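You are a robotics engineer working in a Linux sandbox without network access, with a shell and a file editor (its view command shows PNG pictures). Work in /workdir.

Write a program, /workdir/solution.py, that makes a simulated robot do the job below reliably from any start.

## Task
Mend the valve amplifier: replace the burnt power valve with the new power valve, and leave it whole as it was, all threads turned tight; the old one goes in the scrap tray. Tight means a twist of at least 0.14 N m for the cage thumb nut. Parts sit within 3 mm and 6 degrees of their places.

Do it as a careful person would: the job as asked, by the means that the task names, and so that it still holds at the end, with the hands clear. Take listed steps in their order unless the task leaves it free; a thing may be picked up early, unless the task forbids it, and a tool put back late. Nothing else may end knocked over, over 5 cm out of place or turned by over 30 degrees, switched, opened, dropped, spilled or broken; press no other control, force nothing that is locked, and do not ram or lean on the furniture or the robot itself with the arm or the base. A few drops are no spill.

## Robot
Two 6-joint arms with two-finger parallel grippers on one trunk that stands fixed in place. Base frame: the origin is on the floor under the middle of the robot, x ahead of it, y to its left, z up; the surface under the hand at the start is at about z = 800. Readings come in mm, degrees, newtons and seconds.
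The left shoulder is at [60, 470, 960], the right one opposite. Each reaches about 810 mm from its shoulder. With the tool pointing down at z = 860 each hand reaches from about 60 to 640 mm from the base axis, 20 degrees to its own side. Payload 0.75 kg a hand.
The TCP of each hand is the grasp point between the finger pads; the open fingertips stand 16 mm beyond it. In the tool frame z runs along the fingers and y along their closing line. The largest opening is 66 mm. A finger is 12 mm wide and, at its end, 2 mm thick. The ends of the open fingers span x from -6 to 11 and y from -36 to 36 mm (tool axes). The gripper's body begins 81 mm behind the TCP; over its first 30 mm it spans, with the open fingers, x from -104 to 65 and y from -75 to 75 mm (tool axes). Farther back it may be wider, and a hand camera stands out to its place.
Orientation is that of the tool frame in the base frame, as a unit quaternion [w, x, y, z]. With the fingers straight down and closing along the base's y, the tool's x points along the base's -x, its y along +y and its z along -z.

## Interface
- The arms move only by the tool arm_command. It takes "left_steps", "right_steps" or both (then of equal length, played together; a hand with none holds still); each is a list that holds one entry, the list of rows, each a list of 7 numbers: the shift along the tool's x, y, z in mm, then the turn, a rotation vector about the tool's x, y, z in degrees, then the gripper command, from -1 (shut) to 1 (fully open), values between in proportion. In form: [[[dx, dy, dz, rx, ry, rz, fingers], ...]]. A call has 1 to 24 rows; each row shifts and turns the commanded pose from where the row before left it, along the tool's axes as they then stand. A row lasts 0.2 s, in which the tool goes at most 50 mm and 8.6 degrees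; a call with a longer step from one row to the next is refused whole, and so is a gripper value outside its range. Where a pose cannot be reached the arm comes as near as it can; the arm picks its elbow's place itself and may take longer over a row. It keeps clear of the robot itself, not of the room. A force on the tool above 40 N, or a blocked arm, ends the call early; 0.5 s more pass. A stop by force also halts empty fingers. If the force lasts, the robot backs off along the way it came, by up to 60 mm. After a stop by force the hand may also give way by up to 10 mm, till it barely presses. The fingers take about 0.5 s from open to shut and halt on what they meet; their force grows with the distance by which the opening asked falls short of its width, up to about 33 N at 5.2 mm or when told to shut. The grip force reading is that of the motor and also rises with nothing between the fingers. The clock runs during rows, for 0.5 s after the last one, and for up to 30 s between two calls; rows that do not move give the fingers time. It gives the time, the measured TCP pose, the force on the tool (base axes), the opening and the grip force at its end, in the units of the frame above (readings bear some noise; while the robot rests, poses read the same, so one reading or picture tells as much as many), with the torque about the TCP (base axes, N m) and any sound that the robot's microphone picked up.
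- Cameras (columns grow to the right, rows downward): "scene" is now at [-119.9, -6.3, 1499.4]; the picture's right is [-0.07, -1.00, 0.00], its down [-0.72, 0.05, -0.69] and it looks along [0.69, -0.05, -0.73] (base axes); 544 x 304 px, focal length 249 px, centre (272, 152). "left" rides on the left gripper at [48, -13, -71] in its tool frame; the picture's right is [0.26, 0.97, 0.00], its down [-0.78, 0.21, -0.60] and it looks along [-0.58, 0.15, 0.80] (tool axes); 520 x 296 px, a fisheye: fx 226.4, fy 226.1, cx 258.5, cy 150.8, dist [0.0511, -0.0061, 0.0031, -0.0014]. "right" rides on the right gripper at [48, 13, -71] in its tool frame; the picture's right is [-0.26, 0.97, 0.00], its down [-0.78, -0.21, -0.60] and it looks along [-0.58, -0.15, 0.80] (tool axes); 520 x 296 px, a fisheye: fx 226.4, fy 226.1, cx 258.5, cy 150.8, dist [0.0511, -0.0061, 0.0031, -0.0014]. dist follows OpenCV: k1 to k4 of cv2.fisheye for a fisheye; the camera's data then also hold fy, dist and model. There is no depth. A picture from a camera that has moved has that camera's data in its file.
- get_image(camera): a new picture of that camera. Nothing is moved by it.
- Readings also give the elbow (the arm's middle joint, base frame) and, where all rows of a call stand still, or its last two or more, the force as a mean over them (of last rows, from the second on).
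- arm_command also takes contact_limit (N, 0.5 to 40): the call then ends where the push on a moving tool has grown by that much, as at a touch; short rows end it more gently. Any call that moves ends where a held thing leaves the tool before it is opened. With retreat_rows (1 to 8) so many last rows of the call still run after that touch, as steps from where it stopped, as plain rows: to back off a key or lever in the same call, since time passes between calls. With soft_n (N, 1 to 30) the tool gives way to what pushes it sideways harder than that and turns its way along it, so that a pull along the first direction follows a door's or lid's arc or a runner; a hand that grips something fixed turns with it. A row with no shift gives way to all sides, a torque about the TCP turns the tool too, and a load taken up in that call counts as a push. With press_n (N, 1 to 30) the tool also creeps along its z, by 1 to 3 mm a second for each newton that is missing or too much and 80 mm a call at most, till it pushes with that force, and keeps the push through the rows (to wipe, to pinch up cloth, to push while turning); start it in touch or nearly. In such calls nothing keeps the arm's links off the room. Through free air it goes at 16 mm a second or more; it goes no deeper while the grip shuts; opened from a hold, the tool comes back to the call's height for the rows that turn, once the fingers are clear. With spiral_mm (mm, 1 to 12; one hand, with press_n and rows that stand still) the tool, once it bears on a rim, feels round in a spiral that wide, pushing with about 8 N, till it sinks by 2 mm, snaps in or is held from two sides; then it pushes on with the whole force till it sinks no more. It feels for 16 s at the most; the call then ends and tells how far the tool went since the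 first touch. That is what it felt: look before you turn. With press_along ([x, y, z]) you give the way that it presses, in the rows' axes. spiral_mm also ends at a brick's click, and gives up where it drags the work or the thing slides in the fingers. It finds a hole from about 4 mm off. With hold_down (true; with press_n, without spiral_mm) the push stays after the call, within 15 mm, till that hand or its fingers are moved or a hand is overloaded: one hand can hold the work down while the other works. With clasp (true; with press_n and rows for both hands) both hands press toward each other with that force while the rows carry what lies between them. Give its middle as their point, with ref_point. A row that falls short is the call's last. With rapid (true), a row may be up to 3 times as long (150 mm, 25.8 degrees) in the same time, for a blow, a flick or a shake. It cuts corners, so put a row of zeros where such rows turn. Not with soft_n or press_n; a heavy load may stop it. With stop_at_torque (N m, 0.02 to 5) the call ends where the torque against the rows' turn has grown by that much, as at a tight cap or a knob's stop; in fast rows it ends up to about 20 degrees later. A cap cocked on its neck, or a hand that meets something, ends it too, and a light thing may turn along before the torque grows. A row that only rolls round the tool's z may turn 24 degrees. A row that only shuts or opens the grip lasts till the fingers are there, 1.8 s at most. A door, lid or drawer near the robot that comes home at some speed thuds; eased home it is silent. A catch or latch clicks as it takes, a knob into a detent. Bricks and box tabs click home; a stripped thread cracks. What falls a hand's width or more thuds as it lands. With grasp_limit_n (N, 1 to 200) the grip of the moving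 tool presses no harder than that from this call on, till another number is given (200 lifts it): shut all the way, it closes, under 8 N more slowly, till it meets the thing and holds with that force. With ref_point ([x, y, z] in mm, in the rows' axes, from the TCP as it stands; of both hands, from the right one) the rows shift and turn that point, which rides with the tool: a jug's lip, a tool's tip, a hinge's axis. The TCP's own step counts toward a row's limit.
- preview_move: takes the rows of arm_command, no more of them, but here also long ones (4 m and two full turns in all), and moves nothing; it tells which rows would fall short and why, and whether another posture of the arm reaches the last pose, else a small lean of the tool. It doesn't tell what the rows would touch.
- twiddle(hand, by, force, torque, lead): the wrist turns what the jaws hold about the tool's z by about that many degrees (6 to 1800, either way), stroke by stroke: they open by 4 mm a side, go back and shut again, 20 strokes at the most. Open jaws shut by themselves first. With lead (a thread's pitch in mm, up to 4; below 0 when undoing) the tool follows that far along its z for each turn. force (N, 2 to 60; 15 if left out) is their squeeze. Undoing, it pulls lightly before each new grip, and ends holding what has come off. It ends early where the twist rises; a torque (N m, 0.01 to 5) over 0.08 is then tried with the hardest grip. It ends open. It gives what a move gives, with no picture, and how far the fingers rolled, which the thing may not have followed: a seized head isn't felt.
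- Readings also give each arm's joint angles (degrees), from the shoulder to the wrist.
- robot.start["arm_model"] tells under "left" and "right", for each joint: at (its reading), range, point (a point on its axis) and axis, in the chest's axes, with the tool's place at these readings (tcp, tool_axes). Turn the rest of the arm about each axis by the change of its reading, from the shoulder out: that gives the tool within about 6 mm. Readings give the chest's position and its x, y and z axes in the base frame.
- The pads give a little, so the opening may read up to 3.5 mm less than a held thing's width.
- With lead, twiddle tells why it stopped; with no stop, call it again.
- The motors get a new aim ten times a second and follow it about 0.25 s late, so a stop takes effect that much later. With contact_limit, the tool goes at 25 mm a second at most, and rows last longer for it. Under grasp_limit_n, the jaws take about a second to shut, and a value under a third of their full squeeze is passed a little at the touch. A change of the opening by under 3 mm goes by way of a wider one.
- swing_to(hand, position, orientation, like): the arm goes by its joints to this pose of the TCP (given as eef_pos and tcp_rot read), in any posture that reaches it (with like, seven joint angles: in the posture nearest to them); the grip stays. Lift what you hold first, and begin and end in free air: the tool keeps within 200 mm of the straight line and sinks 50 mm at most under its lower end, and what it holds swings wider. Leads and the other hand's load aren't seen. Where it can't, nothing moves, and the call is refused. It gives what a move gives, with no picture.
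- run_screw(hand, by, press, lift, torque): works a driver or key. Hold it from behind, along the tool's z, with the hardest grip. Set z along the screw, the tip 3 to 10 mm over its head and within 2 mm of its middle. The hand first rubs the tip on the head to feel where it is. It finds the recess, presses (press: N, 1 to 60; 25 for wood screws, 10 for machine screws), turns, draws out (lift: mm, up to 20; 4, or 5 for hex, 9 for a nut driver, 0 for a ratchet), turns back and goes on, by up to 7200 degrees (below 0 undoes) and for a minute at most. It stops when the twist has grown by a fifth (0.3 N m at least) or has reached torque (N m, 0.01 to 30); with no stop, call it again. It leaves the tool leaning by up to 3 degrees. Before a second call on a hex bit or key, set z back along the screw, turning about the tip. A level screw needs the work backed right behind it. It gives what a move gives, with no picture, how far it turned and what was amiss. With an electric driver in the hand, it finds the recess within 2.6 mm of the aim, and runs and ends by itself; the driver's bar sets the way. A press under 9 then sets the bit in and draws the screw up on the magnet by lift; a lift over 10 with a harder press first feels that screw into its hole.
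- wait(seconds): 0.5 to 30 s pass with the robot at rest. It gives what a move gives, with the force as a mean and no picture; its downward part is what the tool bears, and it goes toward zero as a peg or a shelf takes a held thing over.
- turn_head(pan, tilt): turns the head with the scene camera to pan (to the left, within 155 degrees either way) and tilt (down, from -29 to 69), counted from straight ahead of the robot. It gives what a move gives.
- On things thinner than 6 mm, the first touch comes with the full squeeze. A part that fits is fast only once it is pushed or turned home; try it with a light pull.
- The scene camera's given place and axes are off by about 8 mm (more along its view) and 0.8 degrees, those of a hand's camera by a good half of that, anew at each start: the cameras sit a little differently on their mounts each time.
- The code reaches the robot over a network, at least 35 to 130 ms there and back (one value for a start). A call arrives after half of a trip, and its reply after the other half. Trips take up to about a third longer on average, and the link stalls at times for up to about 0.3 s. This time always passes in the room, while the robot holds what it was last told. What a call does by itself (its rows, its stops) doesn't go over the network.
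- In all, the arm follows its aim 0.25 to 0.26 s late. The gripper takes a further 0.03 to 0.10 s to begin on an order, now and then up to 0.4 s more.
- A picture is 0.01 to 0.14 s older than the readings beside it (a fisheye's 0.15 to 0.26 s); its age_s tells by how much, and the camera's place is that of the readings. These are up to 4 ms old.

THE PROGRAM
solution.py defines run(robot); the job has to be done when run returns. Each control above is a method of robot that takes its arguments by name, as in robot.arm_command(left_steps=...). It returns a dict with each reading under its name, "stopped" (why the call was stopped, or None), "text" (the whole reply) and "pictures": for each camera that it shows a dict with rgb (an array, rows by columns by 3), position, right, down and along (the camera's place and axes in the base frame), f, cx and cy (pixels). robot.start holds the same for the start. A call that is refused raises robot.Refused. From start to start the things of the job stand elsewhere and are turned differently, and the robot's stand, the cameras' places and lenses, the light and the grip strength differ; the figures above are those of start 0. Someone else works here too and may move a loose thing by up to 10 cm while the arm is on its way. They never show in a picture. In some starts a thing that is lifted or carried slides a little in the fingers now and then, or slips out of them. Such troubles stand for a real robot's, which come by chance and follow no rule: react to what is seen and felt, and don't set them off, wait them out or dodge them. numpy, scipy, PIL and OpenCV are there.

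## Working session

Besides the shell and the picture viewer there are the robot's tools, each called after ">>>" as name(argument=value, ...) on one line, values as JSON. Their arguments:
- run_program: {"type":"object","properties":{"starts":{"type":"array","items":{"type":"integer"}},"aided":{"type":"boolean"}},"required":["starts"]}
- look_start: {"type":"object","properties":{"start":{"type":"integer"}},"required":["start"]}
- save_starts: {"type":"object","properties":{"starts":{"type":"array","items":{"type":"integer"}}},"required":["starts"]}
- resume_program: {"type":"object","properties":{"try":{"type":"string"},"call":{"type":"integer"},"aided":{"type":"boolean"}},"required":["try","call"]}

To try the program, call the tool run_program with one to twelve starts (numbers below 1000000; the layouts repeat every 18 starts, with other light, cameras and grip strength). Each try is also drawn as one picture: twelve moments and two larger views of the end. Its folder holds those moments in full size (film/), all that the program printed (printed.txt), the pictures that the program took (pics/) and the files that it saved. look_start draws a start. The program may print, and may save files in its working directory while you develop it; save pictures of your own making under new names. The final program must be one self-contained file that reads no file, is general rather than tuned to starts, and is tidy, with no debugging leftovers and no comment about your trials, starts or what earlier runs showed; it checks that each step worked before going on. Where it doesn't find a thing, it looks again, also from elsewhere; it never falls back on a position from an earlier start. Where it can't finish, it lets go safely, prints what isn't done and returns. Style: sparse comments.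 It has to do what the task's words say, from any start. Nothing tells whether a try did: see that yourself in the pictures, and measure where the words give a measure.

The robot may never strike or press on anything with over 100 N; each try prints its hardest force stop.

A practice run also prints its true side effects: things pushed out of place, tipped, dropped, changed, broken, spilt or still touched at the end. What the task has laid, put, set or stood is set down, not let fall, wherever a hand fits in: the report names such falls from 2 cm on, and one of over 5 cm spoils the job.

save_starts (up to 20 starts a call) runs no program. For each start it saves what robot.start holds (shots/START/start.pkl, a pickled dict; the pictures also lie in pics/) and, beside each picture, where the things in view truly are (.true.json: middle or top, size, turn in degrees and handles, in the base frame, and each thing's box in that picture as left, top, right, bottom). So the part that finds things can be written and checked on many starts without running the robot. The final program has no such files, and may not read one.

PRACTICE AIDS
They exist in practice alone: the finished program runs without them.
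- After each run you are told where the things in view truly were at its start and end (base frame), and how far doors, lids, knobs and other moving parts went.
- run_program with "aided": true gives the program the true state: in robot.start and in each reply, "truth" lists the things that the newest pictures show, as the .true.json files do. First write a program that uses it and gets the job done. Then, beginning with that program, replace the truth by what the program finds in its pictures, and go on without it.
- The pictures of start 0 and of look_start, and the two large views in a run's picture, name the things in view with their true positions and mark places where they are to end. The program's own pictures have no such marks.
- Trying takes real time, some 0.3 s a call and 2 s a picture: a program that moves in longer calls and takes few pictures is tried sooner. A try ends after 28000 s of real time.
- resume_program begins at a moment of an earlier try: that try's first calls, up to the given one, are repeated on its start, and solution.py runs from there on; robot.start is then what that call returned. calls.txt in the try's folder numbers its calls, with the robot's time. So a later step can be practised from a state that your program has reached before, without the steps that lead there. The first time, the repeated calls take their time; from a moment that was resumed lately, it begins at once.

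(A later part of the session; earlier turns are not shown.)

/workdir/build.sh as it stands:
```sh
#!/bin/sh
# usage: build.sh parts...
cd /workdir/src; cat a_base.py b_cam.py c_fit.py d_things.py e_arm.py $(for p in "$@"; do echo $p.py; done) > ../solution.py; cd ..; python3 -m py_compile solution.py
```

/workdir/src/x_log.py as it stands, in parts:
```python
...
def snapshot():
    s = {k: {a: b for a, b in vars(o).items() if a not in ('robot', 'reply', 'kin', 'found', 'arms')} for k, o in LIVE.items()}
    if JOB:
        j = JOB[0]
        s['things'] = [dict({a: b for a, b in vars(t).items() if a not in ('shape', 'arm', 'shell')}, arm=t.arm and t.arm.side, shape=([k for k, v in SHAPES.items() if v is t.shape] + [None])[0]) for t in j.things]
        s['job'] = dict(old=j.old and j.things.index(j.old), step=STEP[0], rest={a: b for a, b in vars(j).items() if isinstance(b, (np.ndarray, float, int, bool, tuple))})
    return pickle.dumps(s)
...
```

>>> run_program(starts=[0,6,1,2])

```text
start 0: the program crashed; ended at 159 s after 70 calls; force stops 0; side effects: none; picture: runs/019_start0/film.png
truly, at the start (base frame, mm): valve cage middle [355.0, 80.0, 900.0], turned -90.0 degrees; power valve middle [355.0, 107.0, 895.0], turned -90.0 degrees; power valve middle [490.0, -143.0, 839.0], turned 159.0 degrees; cage thumb nut middle [355.0, 168.0, 864.0], turned -90.0 degrees; cage thumb nut middle [355.0, -8.0, 864.0], turned -90.0 degrees; burnt power valve middle [355.0, 53.0, 895.0], turned -90.0 degrees; scrap tray top [352.0, -142.0, 813.0], turned 121.0 degrees; valve amplifier middle [375.0, 80.0, 854.0], turned -90.0 degrees; amplifier service board middle [360.0, 80.0, 812.0], turned -90.0 degrees; scrap tray middle [352.0, -142.0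, 821.0], turned 121.0 degrees; pickup bobbin middle [525.0, 90.0, 807.0], turned -87.0 degrees; cell tester middle [550.0, 230.0, 814.0], turned -90.0 degrees; pickup bobbin middle [575.0, 90.0, 807.0], turned -88.0 degrees; guitar bridge middle [530.0, -25.0, 806.0], turned -90.0 degrees; jack plug middle [518.0, 350.0, 807.0], turned -90.0 degrees; pick punch lever middle [553.0, -250.0, 880.0], turned to -0.0 degrees (shut 0.0, open 10.0)
truly, at the end (base frame, mm): valve cage middle [355.0, 80.0, 900.0], turned -90.0 degrees; power valve middle [355.0, 107.0, 895.0], turned -90.0 degrees; power valve middle [490.0, -143.0, 839.0], turned 159.0 degrees; cage thumb nut middle [355.0, 168.0, 864.0], turned -90.0 degrees; cage thumb nut middle [355.0, -8.0, 864.0], turned -90.0 degrees; burnt power valve middle [355.0, 53.0, 895.0], turned -90.0 degrees; scrap tray top [352.0, -142.0, 813.0], turned 121.0 degrees; valve amplifier middle [375.0, 80.0, 854.0], turned -90.0 degrees; amplifier service board middle [360.0, 80.0, 812.0], turned -90.0 degrees; scrap tray middle [352.0, -142.0, 821.0], turned 121.0 degrees; guitar bridge middle [530.0, -25.0, 806.0], turned -90.0 degrees; pickup bobbin middle [525.0, 90.0, 807.0], turned -87.0 degrees; plastic card middle [540.0, -140.0, 801.0], turned -89.0 degrees; brass slide middle [600.0, -25.0, 825.0], turned -90.0 degrees; pickup bobbin middle [575.0, 90.0, 807.0], turned -88.0 degrees; plastic card middle [605.0, -140.0, 801.0], turned -91.0 degrees
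truly, parts that move: pick punch lever turns from 0 (shut) to 10 (open) degrees: -0 at the start, -0 to -0 on the way, -0 at the end; cell tester test button slides from 0 (shut) to 3 (open) mm: -0 at the start, -0 to -0 on the way, -0 at the end
 relaxed)
    ~~~~~~~~~^^^^^^^^^^^^^^^^^^^^^^^^^^^^^^^^^^^^
  File "solution.py", line 685, in send
    self.read(self.robot.arm_command(**{self.side + "_steps": [[row for row, _ in part]]}, **options))
              ~~~~~~~~~~~~~~~~~~~~~~^^^^^^^^^^^^^^^^^^^^^^^^^^^^^^^^^^^^^^^^^^^^^^^^^^^^^^^^^^^^^^^^^
  File "solution.py", line 1406, in call
    STATE[s.n] = snapshot()
                 ~~~~~~~~^^
  File "solution.py", line 1366, in snapshot
    return pickle.dumps(s)
           ~~~~~~~~~~~~^^^
_pickle.PicklingError: Can't pickle <class '<run_path>.Fit'>: import of module '<run_path>' failed

Traceback (most recent call last):
  File "solution.py", line 1467, in run
    STATE[p.n] = snapshot(); pickle.dump(STATE, open('state.pkl', 'wb'))
                 ~~~~~~~~^^
  File "solution.py", line 1366, in snapshot
    return pickle.dumps(s)
           ~~~~~~~~~~~~^^^
_pickle.PicklingError: Can't pickle <class '<run_path>.Fit'>: import of module '<run_path>' failed

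start 6: the program crashed; ended at 167 s after 73 calls; force stops 0; side effects: none; picture: runs/019_start6/film.png
truly, at the start (base frame, mm): valve cage middle [355.0, 80.0, 900.0], turned -90.0 degrees; power valve middle [355.0, 107.0, 895.0], turned -90.0 degrees; power valve middle [490.0, -17.0, 839.0], turned 122.0 degrees; cage thumb nut middle [355.0, 168.0, 864.0], turned -90.0 degrees; cage thumb nut middle [355.0, -8.0, 864.0], turned -90.0 degrees; burnt power valve middle [355.0, 53.0, 895.0], turned -90.0 degrees; scrap tray top [320.0, -120.0, 813.0], turned -90.0 degrees; scrap tray middle [320.0, -120.0, 821.0], turned -90.0 degrees; valve amplifier middle [375.0, 80.0, 854.0], turned -90.0 degrees; amplifier service board middle [360.0, 80.0, 812.0], turned -90.0 degrees; pick punch lever middle [553.0, -250.0, 880.0], turned to -0.0 degrees (shut 0.0, open 10.0); cell tester middle [550.0, 230.0, 814.0], turned -90.0 degrees; plastic card middle [540.0, -140.0, 801.0], turned -89.0 degrees; jack plug middle [518.0, 350.0, 807.0], turned -90.0 degrees; guitar bridge middle [530.0, -25.0, 806.0], turned -90.0 degrees; jack plug middle [518.0, 390.0, 807.0], turned -90.0 degrees
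truly, at the end (base frame, mm): valve cage middle [355.0, 80.0, 900.0], turned -90.0 degrees; power valve middle [355.0, 107.0, 895.0], turned -90.0 degrees; power valve middle [490.0, -17.0, 839.0], turned 122.0 degrees; cage thumb nut middle [355.0, 168.0, 864.0], turned -90.0 degrees; cage thumb nut middle [355.0, -8.0, 864.0], turned -90.0 degrees; burnt power valve middle [355.0, 53.0, 895.0], turned -90.0 degrees; scrap tray top [320.0, -120.0, 813.0], turned -90.0 degrees; valve amplifier middle [375.0, 80.0, 854.0], turned -90.0 degrees; amplifier service board middle [360.0, 80.0, 812.0], turned -90.0 degrees; scrap tray middle [320.0, -120.0, 821.0], turned -90.0 degrees; guitar bridge middle [530.0, -25.0, 806.0], turned -90.0 degrees; pickup bobbin middle [525.0, 90.0, 807.0], turned -87.0 degrees; plastic card middle [540.0, -140.0, 801.0], turned -89.0 degrees; brass slide middle [600.0, -25.0, 825.0], turned -90.0 degrees; pickup bobbin middle [575.0, 90.0, 807.0], turned -88.0 degrees; plastic card middle [605.0, -140.0, 801.0], turned -91.0 degrees
truly, parts that move: pick punch lever turns from 0 (shut) to 10 (open) degrees: -0 at the start, -0 to -0 on the way, -0 at the end; cell tester test button slides from 0 (shut) to 3 (open) mm: -0 at the start, -0 to -0 on the way, -0 at the end
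 relaxed)
    ~~~~~~~~~^^^^^^^^^^^^^^^^^^^^^^^^^^^^^^^^^^^^
  File "solution.py", line 685, in send
    self.read(self.robot.arm_command(**{self.side + "_steps": [[row for row, _ in part]]}, **options))
              ~~~~~~~~~~~~~~~~~~~~~~^^^^^^^^^^^^^^^^^^^^^^^^^^^^^^^^^^^^^^^^^^^^^^^^^^^^^^^^^^^^^^^^^
  File "solution.py", line 1406, in call
    STATE[s.n] = snapshot()
                 ~~~~~~~~^^
  File "solution.py", line 1366, in snapshot
    return pickle.dumps(s)
           ~~~~~~~~~~~~^^^
_pickle.PicklingError: Can't pickle <class '<run_path>.Fit'>: import of module '<run_path>' failed

Traceback (most recent call last):
  File "solution.py", line 1467, in run
    STATE[p.n] = snapshot(); pickle.dump(STATE, open('state.pkl', 'wb'))
                 ~~~~~~~~^^
  File "solution.py", line 1366, in snapshot
    return pickle.dumps(s)
           ~~~~~~~~~~~~^^^
_pickle.PicklingError: Can't pickle <class '<run_path>.Fit'>: import of module '<run_path>' failed

start 1: the program crashed; ended at 158 s after 69 calls; force stops 0; side effects: none; picture: runs/019_start1/film.png
truly, at the start (base frame, mm): valve cage middle [405.0, 180.0, 900.0], turned -90.0 degrees; power valve middle [405.0, 207.0, 895.0], turned -90.0 degrees; power valve middle [326.0, 260.0, 824.0], turned -135.0 degrees; cage thumb nut middle [405.0, 268.0, 864.0], turned -90.0 degrees; cage thumb nut middle [405.0, 92.0, 864.0], turned -90.0 degrees; burnt power valve middle [405.0, 153.0, 895.0], turned -90.0 degrees; scrap tray top [370.0, -20.0, 813.0], turned -90.0 degrees; valve amplifier middle [425.0, 180.0, 854.0], turned -90.0 degrees; felt polishing pad middle [600.0, -280.0, 820.0], turned -90.0 degrees; ukulele middle [780.0, -460.0, 831.0], turned -90.0 degrees; amplifier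 service board middle [410.0, 180.0, 812.0], turned -90.0 degrees; ukulele c string middle [768.0, -454.0, 860.0], slid to -0.0 (shut 0.0, open 2.0); pick punch lever middle [603.0, -150.0, 880.0], turned to -0.0 degrees (shut 0.0, open 10.0); ukulele g string middle [768.0, -442.0, 860.0], slid to -0.0 (shut 0.0, open 2.0); cell tester middle [600.0, 330.0, 814.0], turned -90.0 degrees; wax tin middle [710.0, -285.0, 810.0], turned -90.0 degrees
truly, at the end (base frame, mm): valve cage middle [405.0, 180.0, 900.0], turned -90.0 degrees; power valve middle [405.0, 207.0, 895.0], turned -90.0 degrees; power valve middle [326.0, 260.0, 824.0], turned -135.0 degrees; cage thumb nut middle [405.0, 268.0, 864.0], turned -90.0 degrees; cage thumb nut middle [405.0, 92.0, 864.0], turned -90.0 degrees; burnt power valve middle [405.0, 153.0, 895.0], turned -90.0 degrees; scrap tray top [370.0, -20.0, 813.0], turned -90.0 degrees; valve amplifier middle [425.0, 180.0, 854.0], turned -90.0 degrees; amplifier service board middle [410.0, 180.0, 812.0], turned -90.0 degrees; scrap tray middle [370.0, -20.0, 821.0], turned -90.0 degrees; guitar bridge middle [580.0, 75.0, 806.0], turned -90.0 degrees; pickup bobbin middle [575.0, 190.0, 807.0], turned -87.0 degrees; plastic card middle [590.0, -40.0, 801.0], turned -89.0 degrees; brass slide middle [650.0, 75.0, 825.0], turned -90.0 degrees; pickup bobbin middle [625.0, 190.0, 807.0], turned -88.0 degrees; plastic card middle [655.0, -40.0, 801.0], turned -91.0 degrees
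truly, parts that move: ukulele c string slides from 0 (shut) to 2 (open) mm: -0 at the start, -0 to -0 on the way, -0 at the end; pick punch lever turns from 0 (shut) to 10 (open) degrees: -0 at the start, -0 to -0 on the way, -0 at the end; ukulele g string slides from 0 (shut) to 2 (open) mm: -0 at the start, -0 to -0 on the way, -0 at the end; cell tester test button slides from 0 (shut) to 3 (open) mm: -0 at the start, -0 to -0 on the way, -0 at the end
 relaxed)
    ~~~~~~~~~^^^^^^^^^^^^^^^^^^^^^^^^^^^^^^^^^^^^
  File "solution.py", line 685, in send
    self.read(self.robot.arm_command(**{self.side + "_steps": [[row for row, _ in part]]}, **options))
              ~~~~~~~~~~~~~~~~~~~~~~^^^^^^^^^^^^^^^^^^^^^^^^^^^^^^^^^^^^^^^^^^^^^^^^^^^^^^^^^^^^^^^^^
  File "solution.py", line 1406, in call
    STATE[s.n] = snapshot()
                 ~~~~~~~~^^
  File "solution.py", line 1366, in snapshot
    return pickle.dumps(s)
           ~~~~~~~~~~~~^^^
_pickle.PicklingError: Can't pickle <class '<run_path>.Fit'>: import of module '<run_path>' failed

Traceback (most recent call last):
  File "solution.py", line 1467, in run
    STATE[p.n] = snapshot(); pickle.dump(STATE, open('state.pkl', 'wb'))
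                 ~~~~~~~~^^
  File "solution.py", line 1366, in snapshot
    return pickle.dumps(s)
           ~~~~~~~~~~~~^^^
_pickle.PicklingError: Can't pickle <class '<run_path>.Fit'>: import of module '<run_path>' failed

start 2: the program crashed; ended at 171 s after 72 calls; force stops 0; side effects: none; picture: runs/019_start2/film.png
truly, at the start (base frame, mm): valve cage middle [355.0, 30.0, 900.0], turned -90.0 degrees; power valve middle [355.0, 57.0, 895.0], turned -90.0 degrees; power valve middle [411.0, -200.0, 823.0], turned 170.0 degrees; cage thumb nut middle [355.0, 118.0, 864.0], turned -90.0 degrees; cage thumb nut middle [355.0, -58.0, 864.0], turned -90.0 degrees; burnt power valve middle [355.0, 3.0, 895.0], turned -90.0 degrees; scrap tray top [320.0, -170.0, 813.0], turned -90.0 degrees; valve amplifier middle [375.0, 30.0, 854.0], turned -90.0 degrees; scrap tray middle [320.0, -170.0, 821.0], turned -90.0 degrees; amplifier service board middle [360.0, 30.0, 812.0], turned -90.0 degrees; pick punch lever middle [553.0, -300.0, 880.0], turned to -0.0 degrees (shut 0.0, open 10.0); plastic card middle [540.0, -190.0, 801.0], turned -89.0 degrees; guitar bridge middle [530.0, -75.0, 806.0], turned -90.0 degrees; pickup bobbin middle [525.0, 40.0, 807.0], turned -87.0 degrees; cell tester middle [550.0, 180.0, 814.0], turned -90.0 degrees; brass slide middle [600.0, -75.0, 825.0], turned -90.0 degrees
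truly, at the end (base frame, mm): valve cage middle [355.0, 30.0, 900.0], turned -90.0 degrees; power valve middle [355.0, 57.0, 895.0], turned -90.0 degrees; power valve middle [411.0, -200.0, 823.0], turned 170.0 degrees; cage thumb nut middle [355.0, 118.0, 864.0], turned -90.0 degrees; cage thumb nut middle [355.0, -58.0, 864.0], turned -90.0 degrees; burnt power valve middle [355.0, 3.0, 895.0], turned -90.0 degrees; scrap tray top [320.0, -170.0, 813.0], turned -90.0 degrees; valve amplifier middle [375.0, 30.0, 854.0], turned -90.0 degrees; amplifier service board middle [360.0, 30.0, 812.0], turned -90.0 degrees; scrap tray middle [320.0, -170.0, 821.0], turned -90.0 degrees; guitar bridge middle [530.0, -75.0, 806.0], turned -90.0 degrees; pickup bobbin middle [525.0, 40.0, 807.0], turned -87.0 degrees; plastic card middle [540.0, -190.0, 801.0], turned -89.0 degrees; brass slide middle [600.0, -75.0, 825.0], turned -90.0 degrees; pickup bobbin middle [575.0, 40.0, 807.0], turned -88.0 degrees; plastic card middle [605.0, -190.0, 801.0], turned -91.0 degrees
truly, parts that move: pick punch lever turns from 0 (shut) to 10 (open) degrees: -0 at the start, -0 to -0 on the way, -0 at the end; cell tester test button slides from 0 (shut) to 3 (open) mm: -0 at the start, -0 to -0 on the way, -0 at the end
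 relaxed)
    ~~~~~~~~~^^^^^^^^^^^^^^^^^^^^^^^^^^^^^^^^^^^^
  File "solution.py", line 685, in send
    self.read(self.robot.arm_command(**{self.side + "_steps": [[row for row, _ in part]]}, **options))
              ~~~~~~~~~~~~~~~~~~~~~~^^^^^^^^^^^^^^^^^^^^^^^^^^^^^^^^^^^^^^^^^^^^^^^^^^^^^^^^^^^^^^^^^
  File "solution.py", line 1406, in call
    STATE[s.n] = snapshot()
                 ~~~~~~~~^^
  File "solution.py", line 1366, in snapshot
    return pickle.dumps(s)
           ~~~~~~~~~~~~^^^
_pickle.PicklingError: Can't pickle <class '<run_path>.Fit'>: import of module '<run_path>' failed

Traceback (most recent call last):
  File "solution.py", line 1467, in run
    STATE[p.n] = snapshot(); pickle.dump(STATE, open('state.pkl', 'wb'))
                 ~~~~~~~~^^
  File "solution.py", line 1366, in snapshot
    return pickle.dumps(s)
           ~~~~~~~~~~~~^^^
_pickle.PicklingError: Can't pickle <class '<run_path>.Fit'>: import of module '<run_path>' failed
```

```bash
cd /workdir && sed -i "s/if isinstance(b, (np.ndarray, float, int, bool, tuple))})/if type(b) in (np.ndarray, float, int, bool, tuple)})/" src/x_log.py && ./build.sh f_bench g_hands h_job x_log && cat runs/019_start*/notes.txt | grep -E 'calibrated|confirm|check' | cut -c1-170; rm -rf runs/019* runs/00*
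```

```text
  [28] calibrated left [-0.76  0.04  0.27  0.46  1.05 -1.94] [-354.    -82.51    0.88] [1.45 2.59 0.23] [ 0.16  0.13 -0.07]
  [54] calibrated right [ 0.3  -0.18 -0.1  -1.51 -0.85 -0.77] [-365.37  -76.88    0.8 ] [-4.95  3.98  5.31] [-0.44 -0.51  0.29]
  [60] confirm(scrap tray) -> True T=T[  -4.64 -222.98  808.32]/[ -0.    0.  120.8]
  [66] confirm(new valve) -> True T=T[ 133.89 -223.74  800.  ]/[-0. -0.  0.]
  [70] check(thumb nut right) -> None T=T[  0.42 -87.93 856.7 ]/[-0.  0. 90.] fit 27 0.87
  [29] calibrated left [ 0.18  0.35 -0.12 -1.79 -1.71  1.57] [-408.24 -179.9    -2.33] [-5.8   4.78  5.63] [-0.29  0.01 -0.3 ]
  [53] calibrated right [-0.35  0.14  0.11  0.78  1.45  0.09] [-400.33 -177.77    0.27] [ 5.58  3.72 -7.65] [0.22 0.52 0.36]
  [59] confirm(scrap tray) -> True T=T[ -34.95 -199.07  808.31]/[ 0.  -0.  90.1]
  [66] confirm(new valve) -> True T=T[-51.89  53.44 823.96]/[-102.    41.9  101. ]
  [69] check(thumb nut left) -> None T=T[  0.96 -88.87 856.71]/[ 0.  0. 90.] fit 30 0.91
  [33] calibrated left [-2.36  0.69 -0.68  7.13 -1.39  0.94] [-361.21  -37.33    7.08] [ 2.3  -0.39 -0.65] [-0.38  0.15 -0.51]
  [57] calibrated right [-0.    0.17 -0.44  0.03  2.05 -2.95] [-351.52  -30.21   -0.44] [ 1.   -2.3   3.82] [-0.07  0.21  0.36]
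  [63] confirm(scrap tray) -> True T=T[ -34.89 -200.45  808.33]/[-0. -0. 90.]
  [69] confirm(new valve) -> True T=T[  55.01 -191.08  824.74]/[ 70.6  70.9 -68.3]
  [72] check(thumb nut right) -> None T=T[ -0.1  -87.76 856.7 ]/[ 0.  0. 90.] fit 27 0.84
  [30] calibrated left [-0.19 -0.12 -0.12 -1.29  1.32 -0.98] [-359.53  -80.44   -0.77] [1.93 2.82 1.35] [ 0.03 -0.16  0.33]
  [56] calibrated right [-1.    0.12 -0.09  0.46  1.37 -1.94] [-358.59  -81.      0.27] [-0.7   1.17 -2.03] [ 0.68 -0.42 -0.08]
  [62] confirm(scrap tray) -> True T=T[ -34.23 -201.19  808.31]/[ 0.   0.  89.8]
  [66] confirm(new valve) -> False lost
  [70] confirm(new valve) -> True T=T[135.12 -96.59 800.01]/[-0. -0. -0.]
  [73] check(thumb nut right) -> None T=T[  0.88 -86.41 856.7 ]/[ 0.   0.  89.9] fit 27 0.9
```

>>> run_program(starts=[0,1,2])

```text
start 0: the program ran to its end; ended at 829 s after 386 calls; force stops 0; side effects: va valve burnt is still touched; picture: runs/020_start0/film.png
truly, at the start (base frame, mm): valve cage middle [355.0, 80.0, 900.0], turned -90.0 degrees; power valve middle [355.0, 107.0, 895.0], turned -90.0 degrees; power valve middle [490.0, -143.0, 839.0], turned 159.0 degrees; cage thumb nut middle [355.0, 168.0, 864.0], turned -90.0 degrees; cage thumb nut middle [355.0, -8.0, 864.0], turned -90.0 degrees; burnt power valve middle [355.0, 53.0, 895.0], turned -90.0 degrees; scrap tray top [352.0, -142.0, 813.0], turned 121.0 degrees; valve amplifier middle [375.0, 80.0, 854.0], turned -90.0 degrees; amplifier service board middle [360.0, 80.0, 812.0], turned -90.0 degrees; scrap tray middle [352.0, -142.0, 821.0], turned 121.0 degrees; pickup bobbin middle [525.0, 90.0, 807.0], turned -87.0 degrees; cell tester middle [550.0, 230.0, 814.0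], turned -90.0 degrees; pickup bobbin middle [575.0, 90.0, 807.0], turned -88.0 degrees; guitar bridge middle [530.0, -25.0, 806.0], turned -90.0 degrees; jack plug middle [518.0, 350.0, 807.0], turned -90.0 degrees; pick punch lever middle [553.0, -250.0, 880.0], turned to -0.0 degrees (shut 0.0, open 10.0)
truly, at the end (base frame, mm): valve cage middle [359.0, -359.0, 847.0], turned -180.0 degrees; power valve middle [351.0, 107.0, 895.0], turned -89.0 degrees; power valve middle [490.0, -143.0, 839.0], turned 159.0 degrees; cage thumb nut middle [386.0, 168.0, 860.0], turned -10.0 degrees; cage thumb nut middle [390.0, -7.0, 860.0], turned -55.0 degrees; burnt power valve middle [199.0, -372.0, 1115.0], turned -102.0 degrees; scrap tray top [352.0, -142.0, 813.0], turned 120.0 degrees; amplifier leaflet middle [360.0, 581.0, 933.0], turned -92.0 degrees; scrap tray middle [352.0, -142.0, 821.0], turned 120.0 degrees; pick punch lever middle [553.0, -250.0, 880.0], turned to -0.0 degrees (shut 0.0, open 10.0); valve amplifier middle [372.0, 81.0, 854.0], turned -89.0 degrees; jack plug middle [518.0, 390.0, 807.0], turned -90.0 degrees; jack plug middle [518.0, 350.0, 807.0], turned -90.0 degrees
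truly, parts that move: pick punch lever turns from 0 (shut) to 10 (open) degrees: -0 at the start, -0 to -0 on the way, -0 at the end; cell tester test button slides from 0 (shut) to 3 (open) mm: -0 at the start, -0 to -0 on the way, -0 at the end
trouble: the burnt valve can't be put there as it is held
trouble: the burnt valve can't be put there as it is held
trouble: the burnt valve can't be put there as it is held
trouble: the burnt valve can't be put there as it is held
trouble: the burnt valve can't be put there as it is held
trouble: the burnt valve can't be put there as it is held
trouble: the burnt valve can't be put there as it is held
trouble: the burnt valve can't be put there as it is held
Giving up, as the burnt valve can't be put there as it is held. Not done: put the burnt valve in the tray; fit the new valve; put the cage back; screw a thumb nut on tight; screw a thumb nut on tight.

start 1: the program ran to its end; ended at 1016 s after 426 calls; force stops 0; side effects: none; picture: runs/020_start1/film.png
truly, at the start (base frame, mm): valve cage middle [405.0, 180.0, 900.0], turned -90.0 degrees; power valve middle [405.0, 207.0, 895.0], turned -90.0 degrees; power valve middle [326.0, 260.0, 824.0], turned -135.0 degrees; cage thumb nut middle [405.0, 268.0, 864.0], turned -90.0 degrees; cage thumb nut middle [405.0, 92.0, 864.0], turned -90.0 degrees; burnt power valve middle [405.0, 153.0, 895.0], turned -90.0 degrees; scrap tray top [370.0, -20.0, 813.0], turned -90.0 degrees; valve amplifier middle [425.0, 180.0, 854.0], turned -90.0 degrees; felt polishing pad middle [600.0, -280.0, 820.0], turned -90.0 degrees; ukulele middle [780.0, -460.0, 831.0], turned -90.0 degrees; amplifier service board middle [410.0, 180.0, 812.0],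 turned -90.0 degrees; ukulele c string middle [768.0, -454.0, 860.0], slid to -0.0 (shut 0.0, open 2.0); pick punch lever middle [603.0, -150.0, 880.0], turned to -0.0 degrees (shut 0.0, open 10.0); ukulele g string middle [768.0, -442.0, 860.0], slid to -0.0 (shut 0.0, open 2.0); cell tester middle [600.0, 330.0, 814.0], turned -90.0 degrees; wax tin middle [710.0, -285.0, 810.0], turned -90.0 degrees
truly, at the end (base frame, mm): valve cage middle [411.0, 359.0, 856.0], turned -180.0 degrees; power valve middle [404.0, 207.0, 895.0], turned -89.0 degrees; power valve middle [327.0, 263.0, 823.0], turned -136.0 degrees; cage thumb nut middle [438.0, 268.0, 860.0], turned 11.0 degrees; cage thumb nut middle [442.0, 93.0, 860.0], turned -27.0 degrees; burnt power valve middle [404.0, 153.0, 895.0], turned -89.0 degrees; scrap tray top [370.0, -20.0, 813.0], turned -90.0 degrees; valve amplifier middle [424.0, 180.0, 854.0], turned -89.0 degrees; amplifier service board middle [410.0, 180.0, 812.0], turned -90.0 degrees; amplifier leaflet middle [414.0, 687.0, 933.0], turned -92.0 degrees
truly, parts that move: ukulele c string slides from 0 (shut) to 2 (open) mm: -0 at the start, -0 to -0 on the way, -0 at the end; pick punch lever turns from 0 (shut) to 10 (open) degrees: -0 at the start, -0 to -0 on the way, -0 at the end; ukulele g string slides from 0 (shut) to 2 (open) mm: -0 at the start, -0 to -0 on the way, -0 at the end; cell tester test button slides from 0 (shut) to 3 (open) mm: -0 at the start, -0 to -0 on the way, -0 at the end
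trouble: the burnt valve is not where it was
trouble: the burnt valve is not where it was
trouble: the burnt valve is not where it was
trouble: the burnt valve is not where it was
trouble: the burnt valve is not where it was
trouble: the burnt valve is not where it was
trouble: the burnt valve is not where it was
trouble: the burnt valve is not where it was
Giving up, as the burnt valve is not where it was. Not done: put the burnt valve in the tray; fit the new valve; put the cage back; screw a thumb nut on tight; screw a thumb nut on tight.

start 2: the program ran to its end; ended at 806 s after 389 calls; force stops 0; side effects: va valve burnt is still touched; picture: runs/020_start2/film.png
truly, at the start (base frame, mm): valve cage middle [355.0, 30.0, 900.0], turned -90.0 degrees; power valve middle [355.0, 57.0, 895.0], turned -90.0 degrees; power valve middle [411.0, -200.0, 823.0], turned 170.0 degrees; cage thumb nut middle [355.0, 118.0, 864.0], turned -90.0 degrees; cage thumb nut middle [355.0, -58.0, 864.0], turned -90.0 degrees; burnt power valve middle [355.0, 3.0, 895.0], turned -90.0 degrees; scrap tray top [320.0, -170.0, 813.0], turned -90.0 degrees; valve amplifier middle [375.0, 30.0, 854.0], turned -90.0 degrees; scrap tray middle [320.0, -170.0, 821.0], turned -90.0 degrees; amplifier service board middle [360.0, 30.0, 812.0], turned -90.0 degrees; pick punch lever middle [553.0, -300.0, 880.0], turned to -0.0 degrees (shut 0.0, open 10.0); plastic card middle [540.0, -190.0, 801.0], turned -89.0 degrees; guitar bridge middle [530.0, -75.0, 806.0], turned -90.0 degrees; pickup bobbin middle [525.0, 40.0, 807.0], turned -87.0 degrees; cell tester middle [550.0, 180.0, 814.0], turned -90.0 degrees; brass slide middle [600.0, -75.0, 825.0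], turned -90.0 degrees
truly, at the end (base frame, mm): valve cage middle [356.0, -410.0, 847.0], turned 0.0 degrees; power valve middle [354.0, 57.0, 895.0], turned -90.0 degrees; power valve middle [411.0, -200.0, 823.0], turned 170.0 degrees; cage thumb nut middle [392.0, 115.0, 860.0], turned -13.0 degrees; cage thumb nut middle [391.0, -57.0, 860.0], turned 37.0 degrees; burnt power valve middle [199.0, -377.0, 1117.0], turned -95.0 degrees; scrap tray top [320.0, -170.0, 813.0], turned -90.0 degrees; amplifier leaflet middle [365.0, 559.0, 933.0], turned -91.0 degrees; scrap tray middle [320.0, -170.0, 821.0], turned -90.0 degrees; pick punch lever middle [553.0, -300.0, 880.0], turned to -0.0 degrees (shut 0.0, open 10.0)
truly, parts that move: pick punch lever turns from 0 (shut) to 10 (open) degrees: -0 at the start, -0 to -0 on the way, -0 at the end; cell tester test button slides from 0 (shut) to 3 (open) mm: -0 at the start, -0 to -0 on the way, -0 at the end
trouble: the burnt valve can't be put there as it is held
trouble: the burnt valve can't be put there as it is held
trouble: the burnt valve can't be put there as it is held
trouble: the burnt valve can't be put there as it is held
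trouble: the burnt valve can't be put there as it is held
trouble: the burnt valve can't be put there as it is held
trouble: the burnt valve can't be put there as it is held
trouble: the burnt valve can't be put there as it is held
Giving up, as the burnt valve can't be put there as it is held. Not done: put the burnt valve in the tray; fit the new valve; put the cage back; screw a thumb nut on tight; screw a thumb nut on tight.
```

```bash
cd /workdir && ls && wc -l src/*.py && cat build.sh && ls runs | tail -20 && ls resume.json
```

```text
__pycache__
ampfit.py
ampfit2.py
amptest.py
boardtest.py
build.sh
bundle.py
bundle0.py
bundle2.py
bundle3.py
bundle4.py
cagefit.py
dbg.py
dettest.py
dev.py
fingerfit.py
fingerfit2.py
kin.py
lag.py
lag2.py
mont.py
old
pics
plantest.py
replay.py
runs
shapefit.py
shots
solution.py
src
start0
t.py
tmp
tr2.py
tr3.py
trueread.py
up.py
  131 src/a_base.py
   52 src/b_cam.py
  270 src/c_fit.py
  134 src/d_things.py
  173 src/e_arm.py
  221 src/f_bench.py
  129 src/g_hands.py
  242 src/h_job.py
   40 src/x_arm0.py
   20 src/x_common.py
   26 src/x_exp1.py
   12 src/x_exp10.py
   53 src/x_exp2.py
   29 src/x_exp3.py
   36 src/x_exp4.py
   26 src/x_exp5.py
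   45 src/x_exp6.py
   43 src/x_exp7.py
   29 src/x_exp8.py
   12 src/x_exp9.py
  116 src/x_log.py
   30 src/x_old_things.py
   13 src/x_peck.py
   27 src/x_survey.py
   24 src/x_survey2.py
 1933 total
#!/bin/sh
# usage: build.sh parts...
cd /workdir/src; cat a_base.py b_cam.py c_fit.py d_things.py e_arm.py $(for p in "$@"; do echo $p.py; done) > ../solution.py; cd ..; python3 -m py_compile solution.py
014_start0
015_start0
016_start1
016_start12
016_start13
016_start17
016_start4
016_start6
016_start8
016_start9
017_start0
017_start1
017_start6
018_start0
018_start17
018_start2
018_start3
020_start0
020_start1
020_start2ls: cannot access 'resume.json': No such file or directory
```

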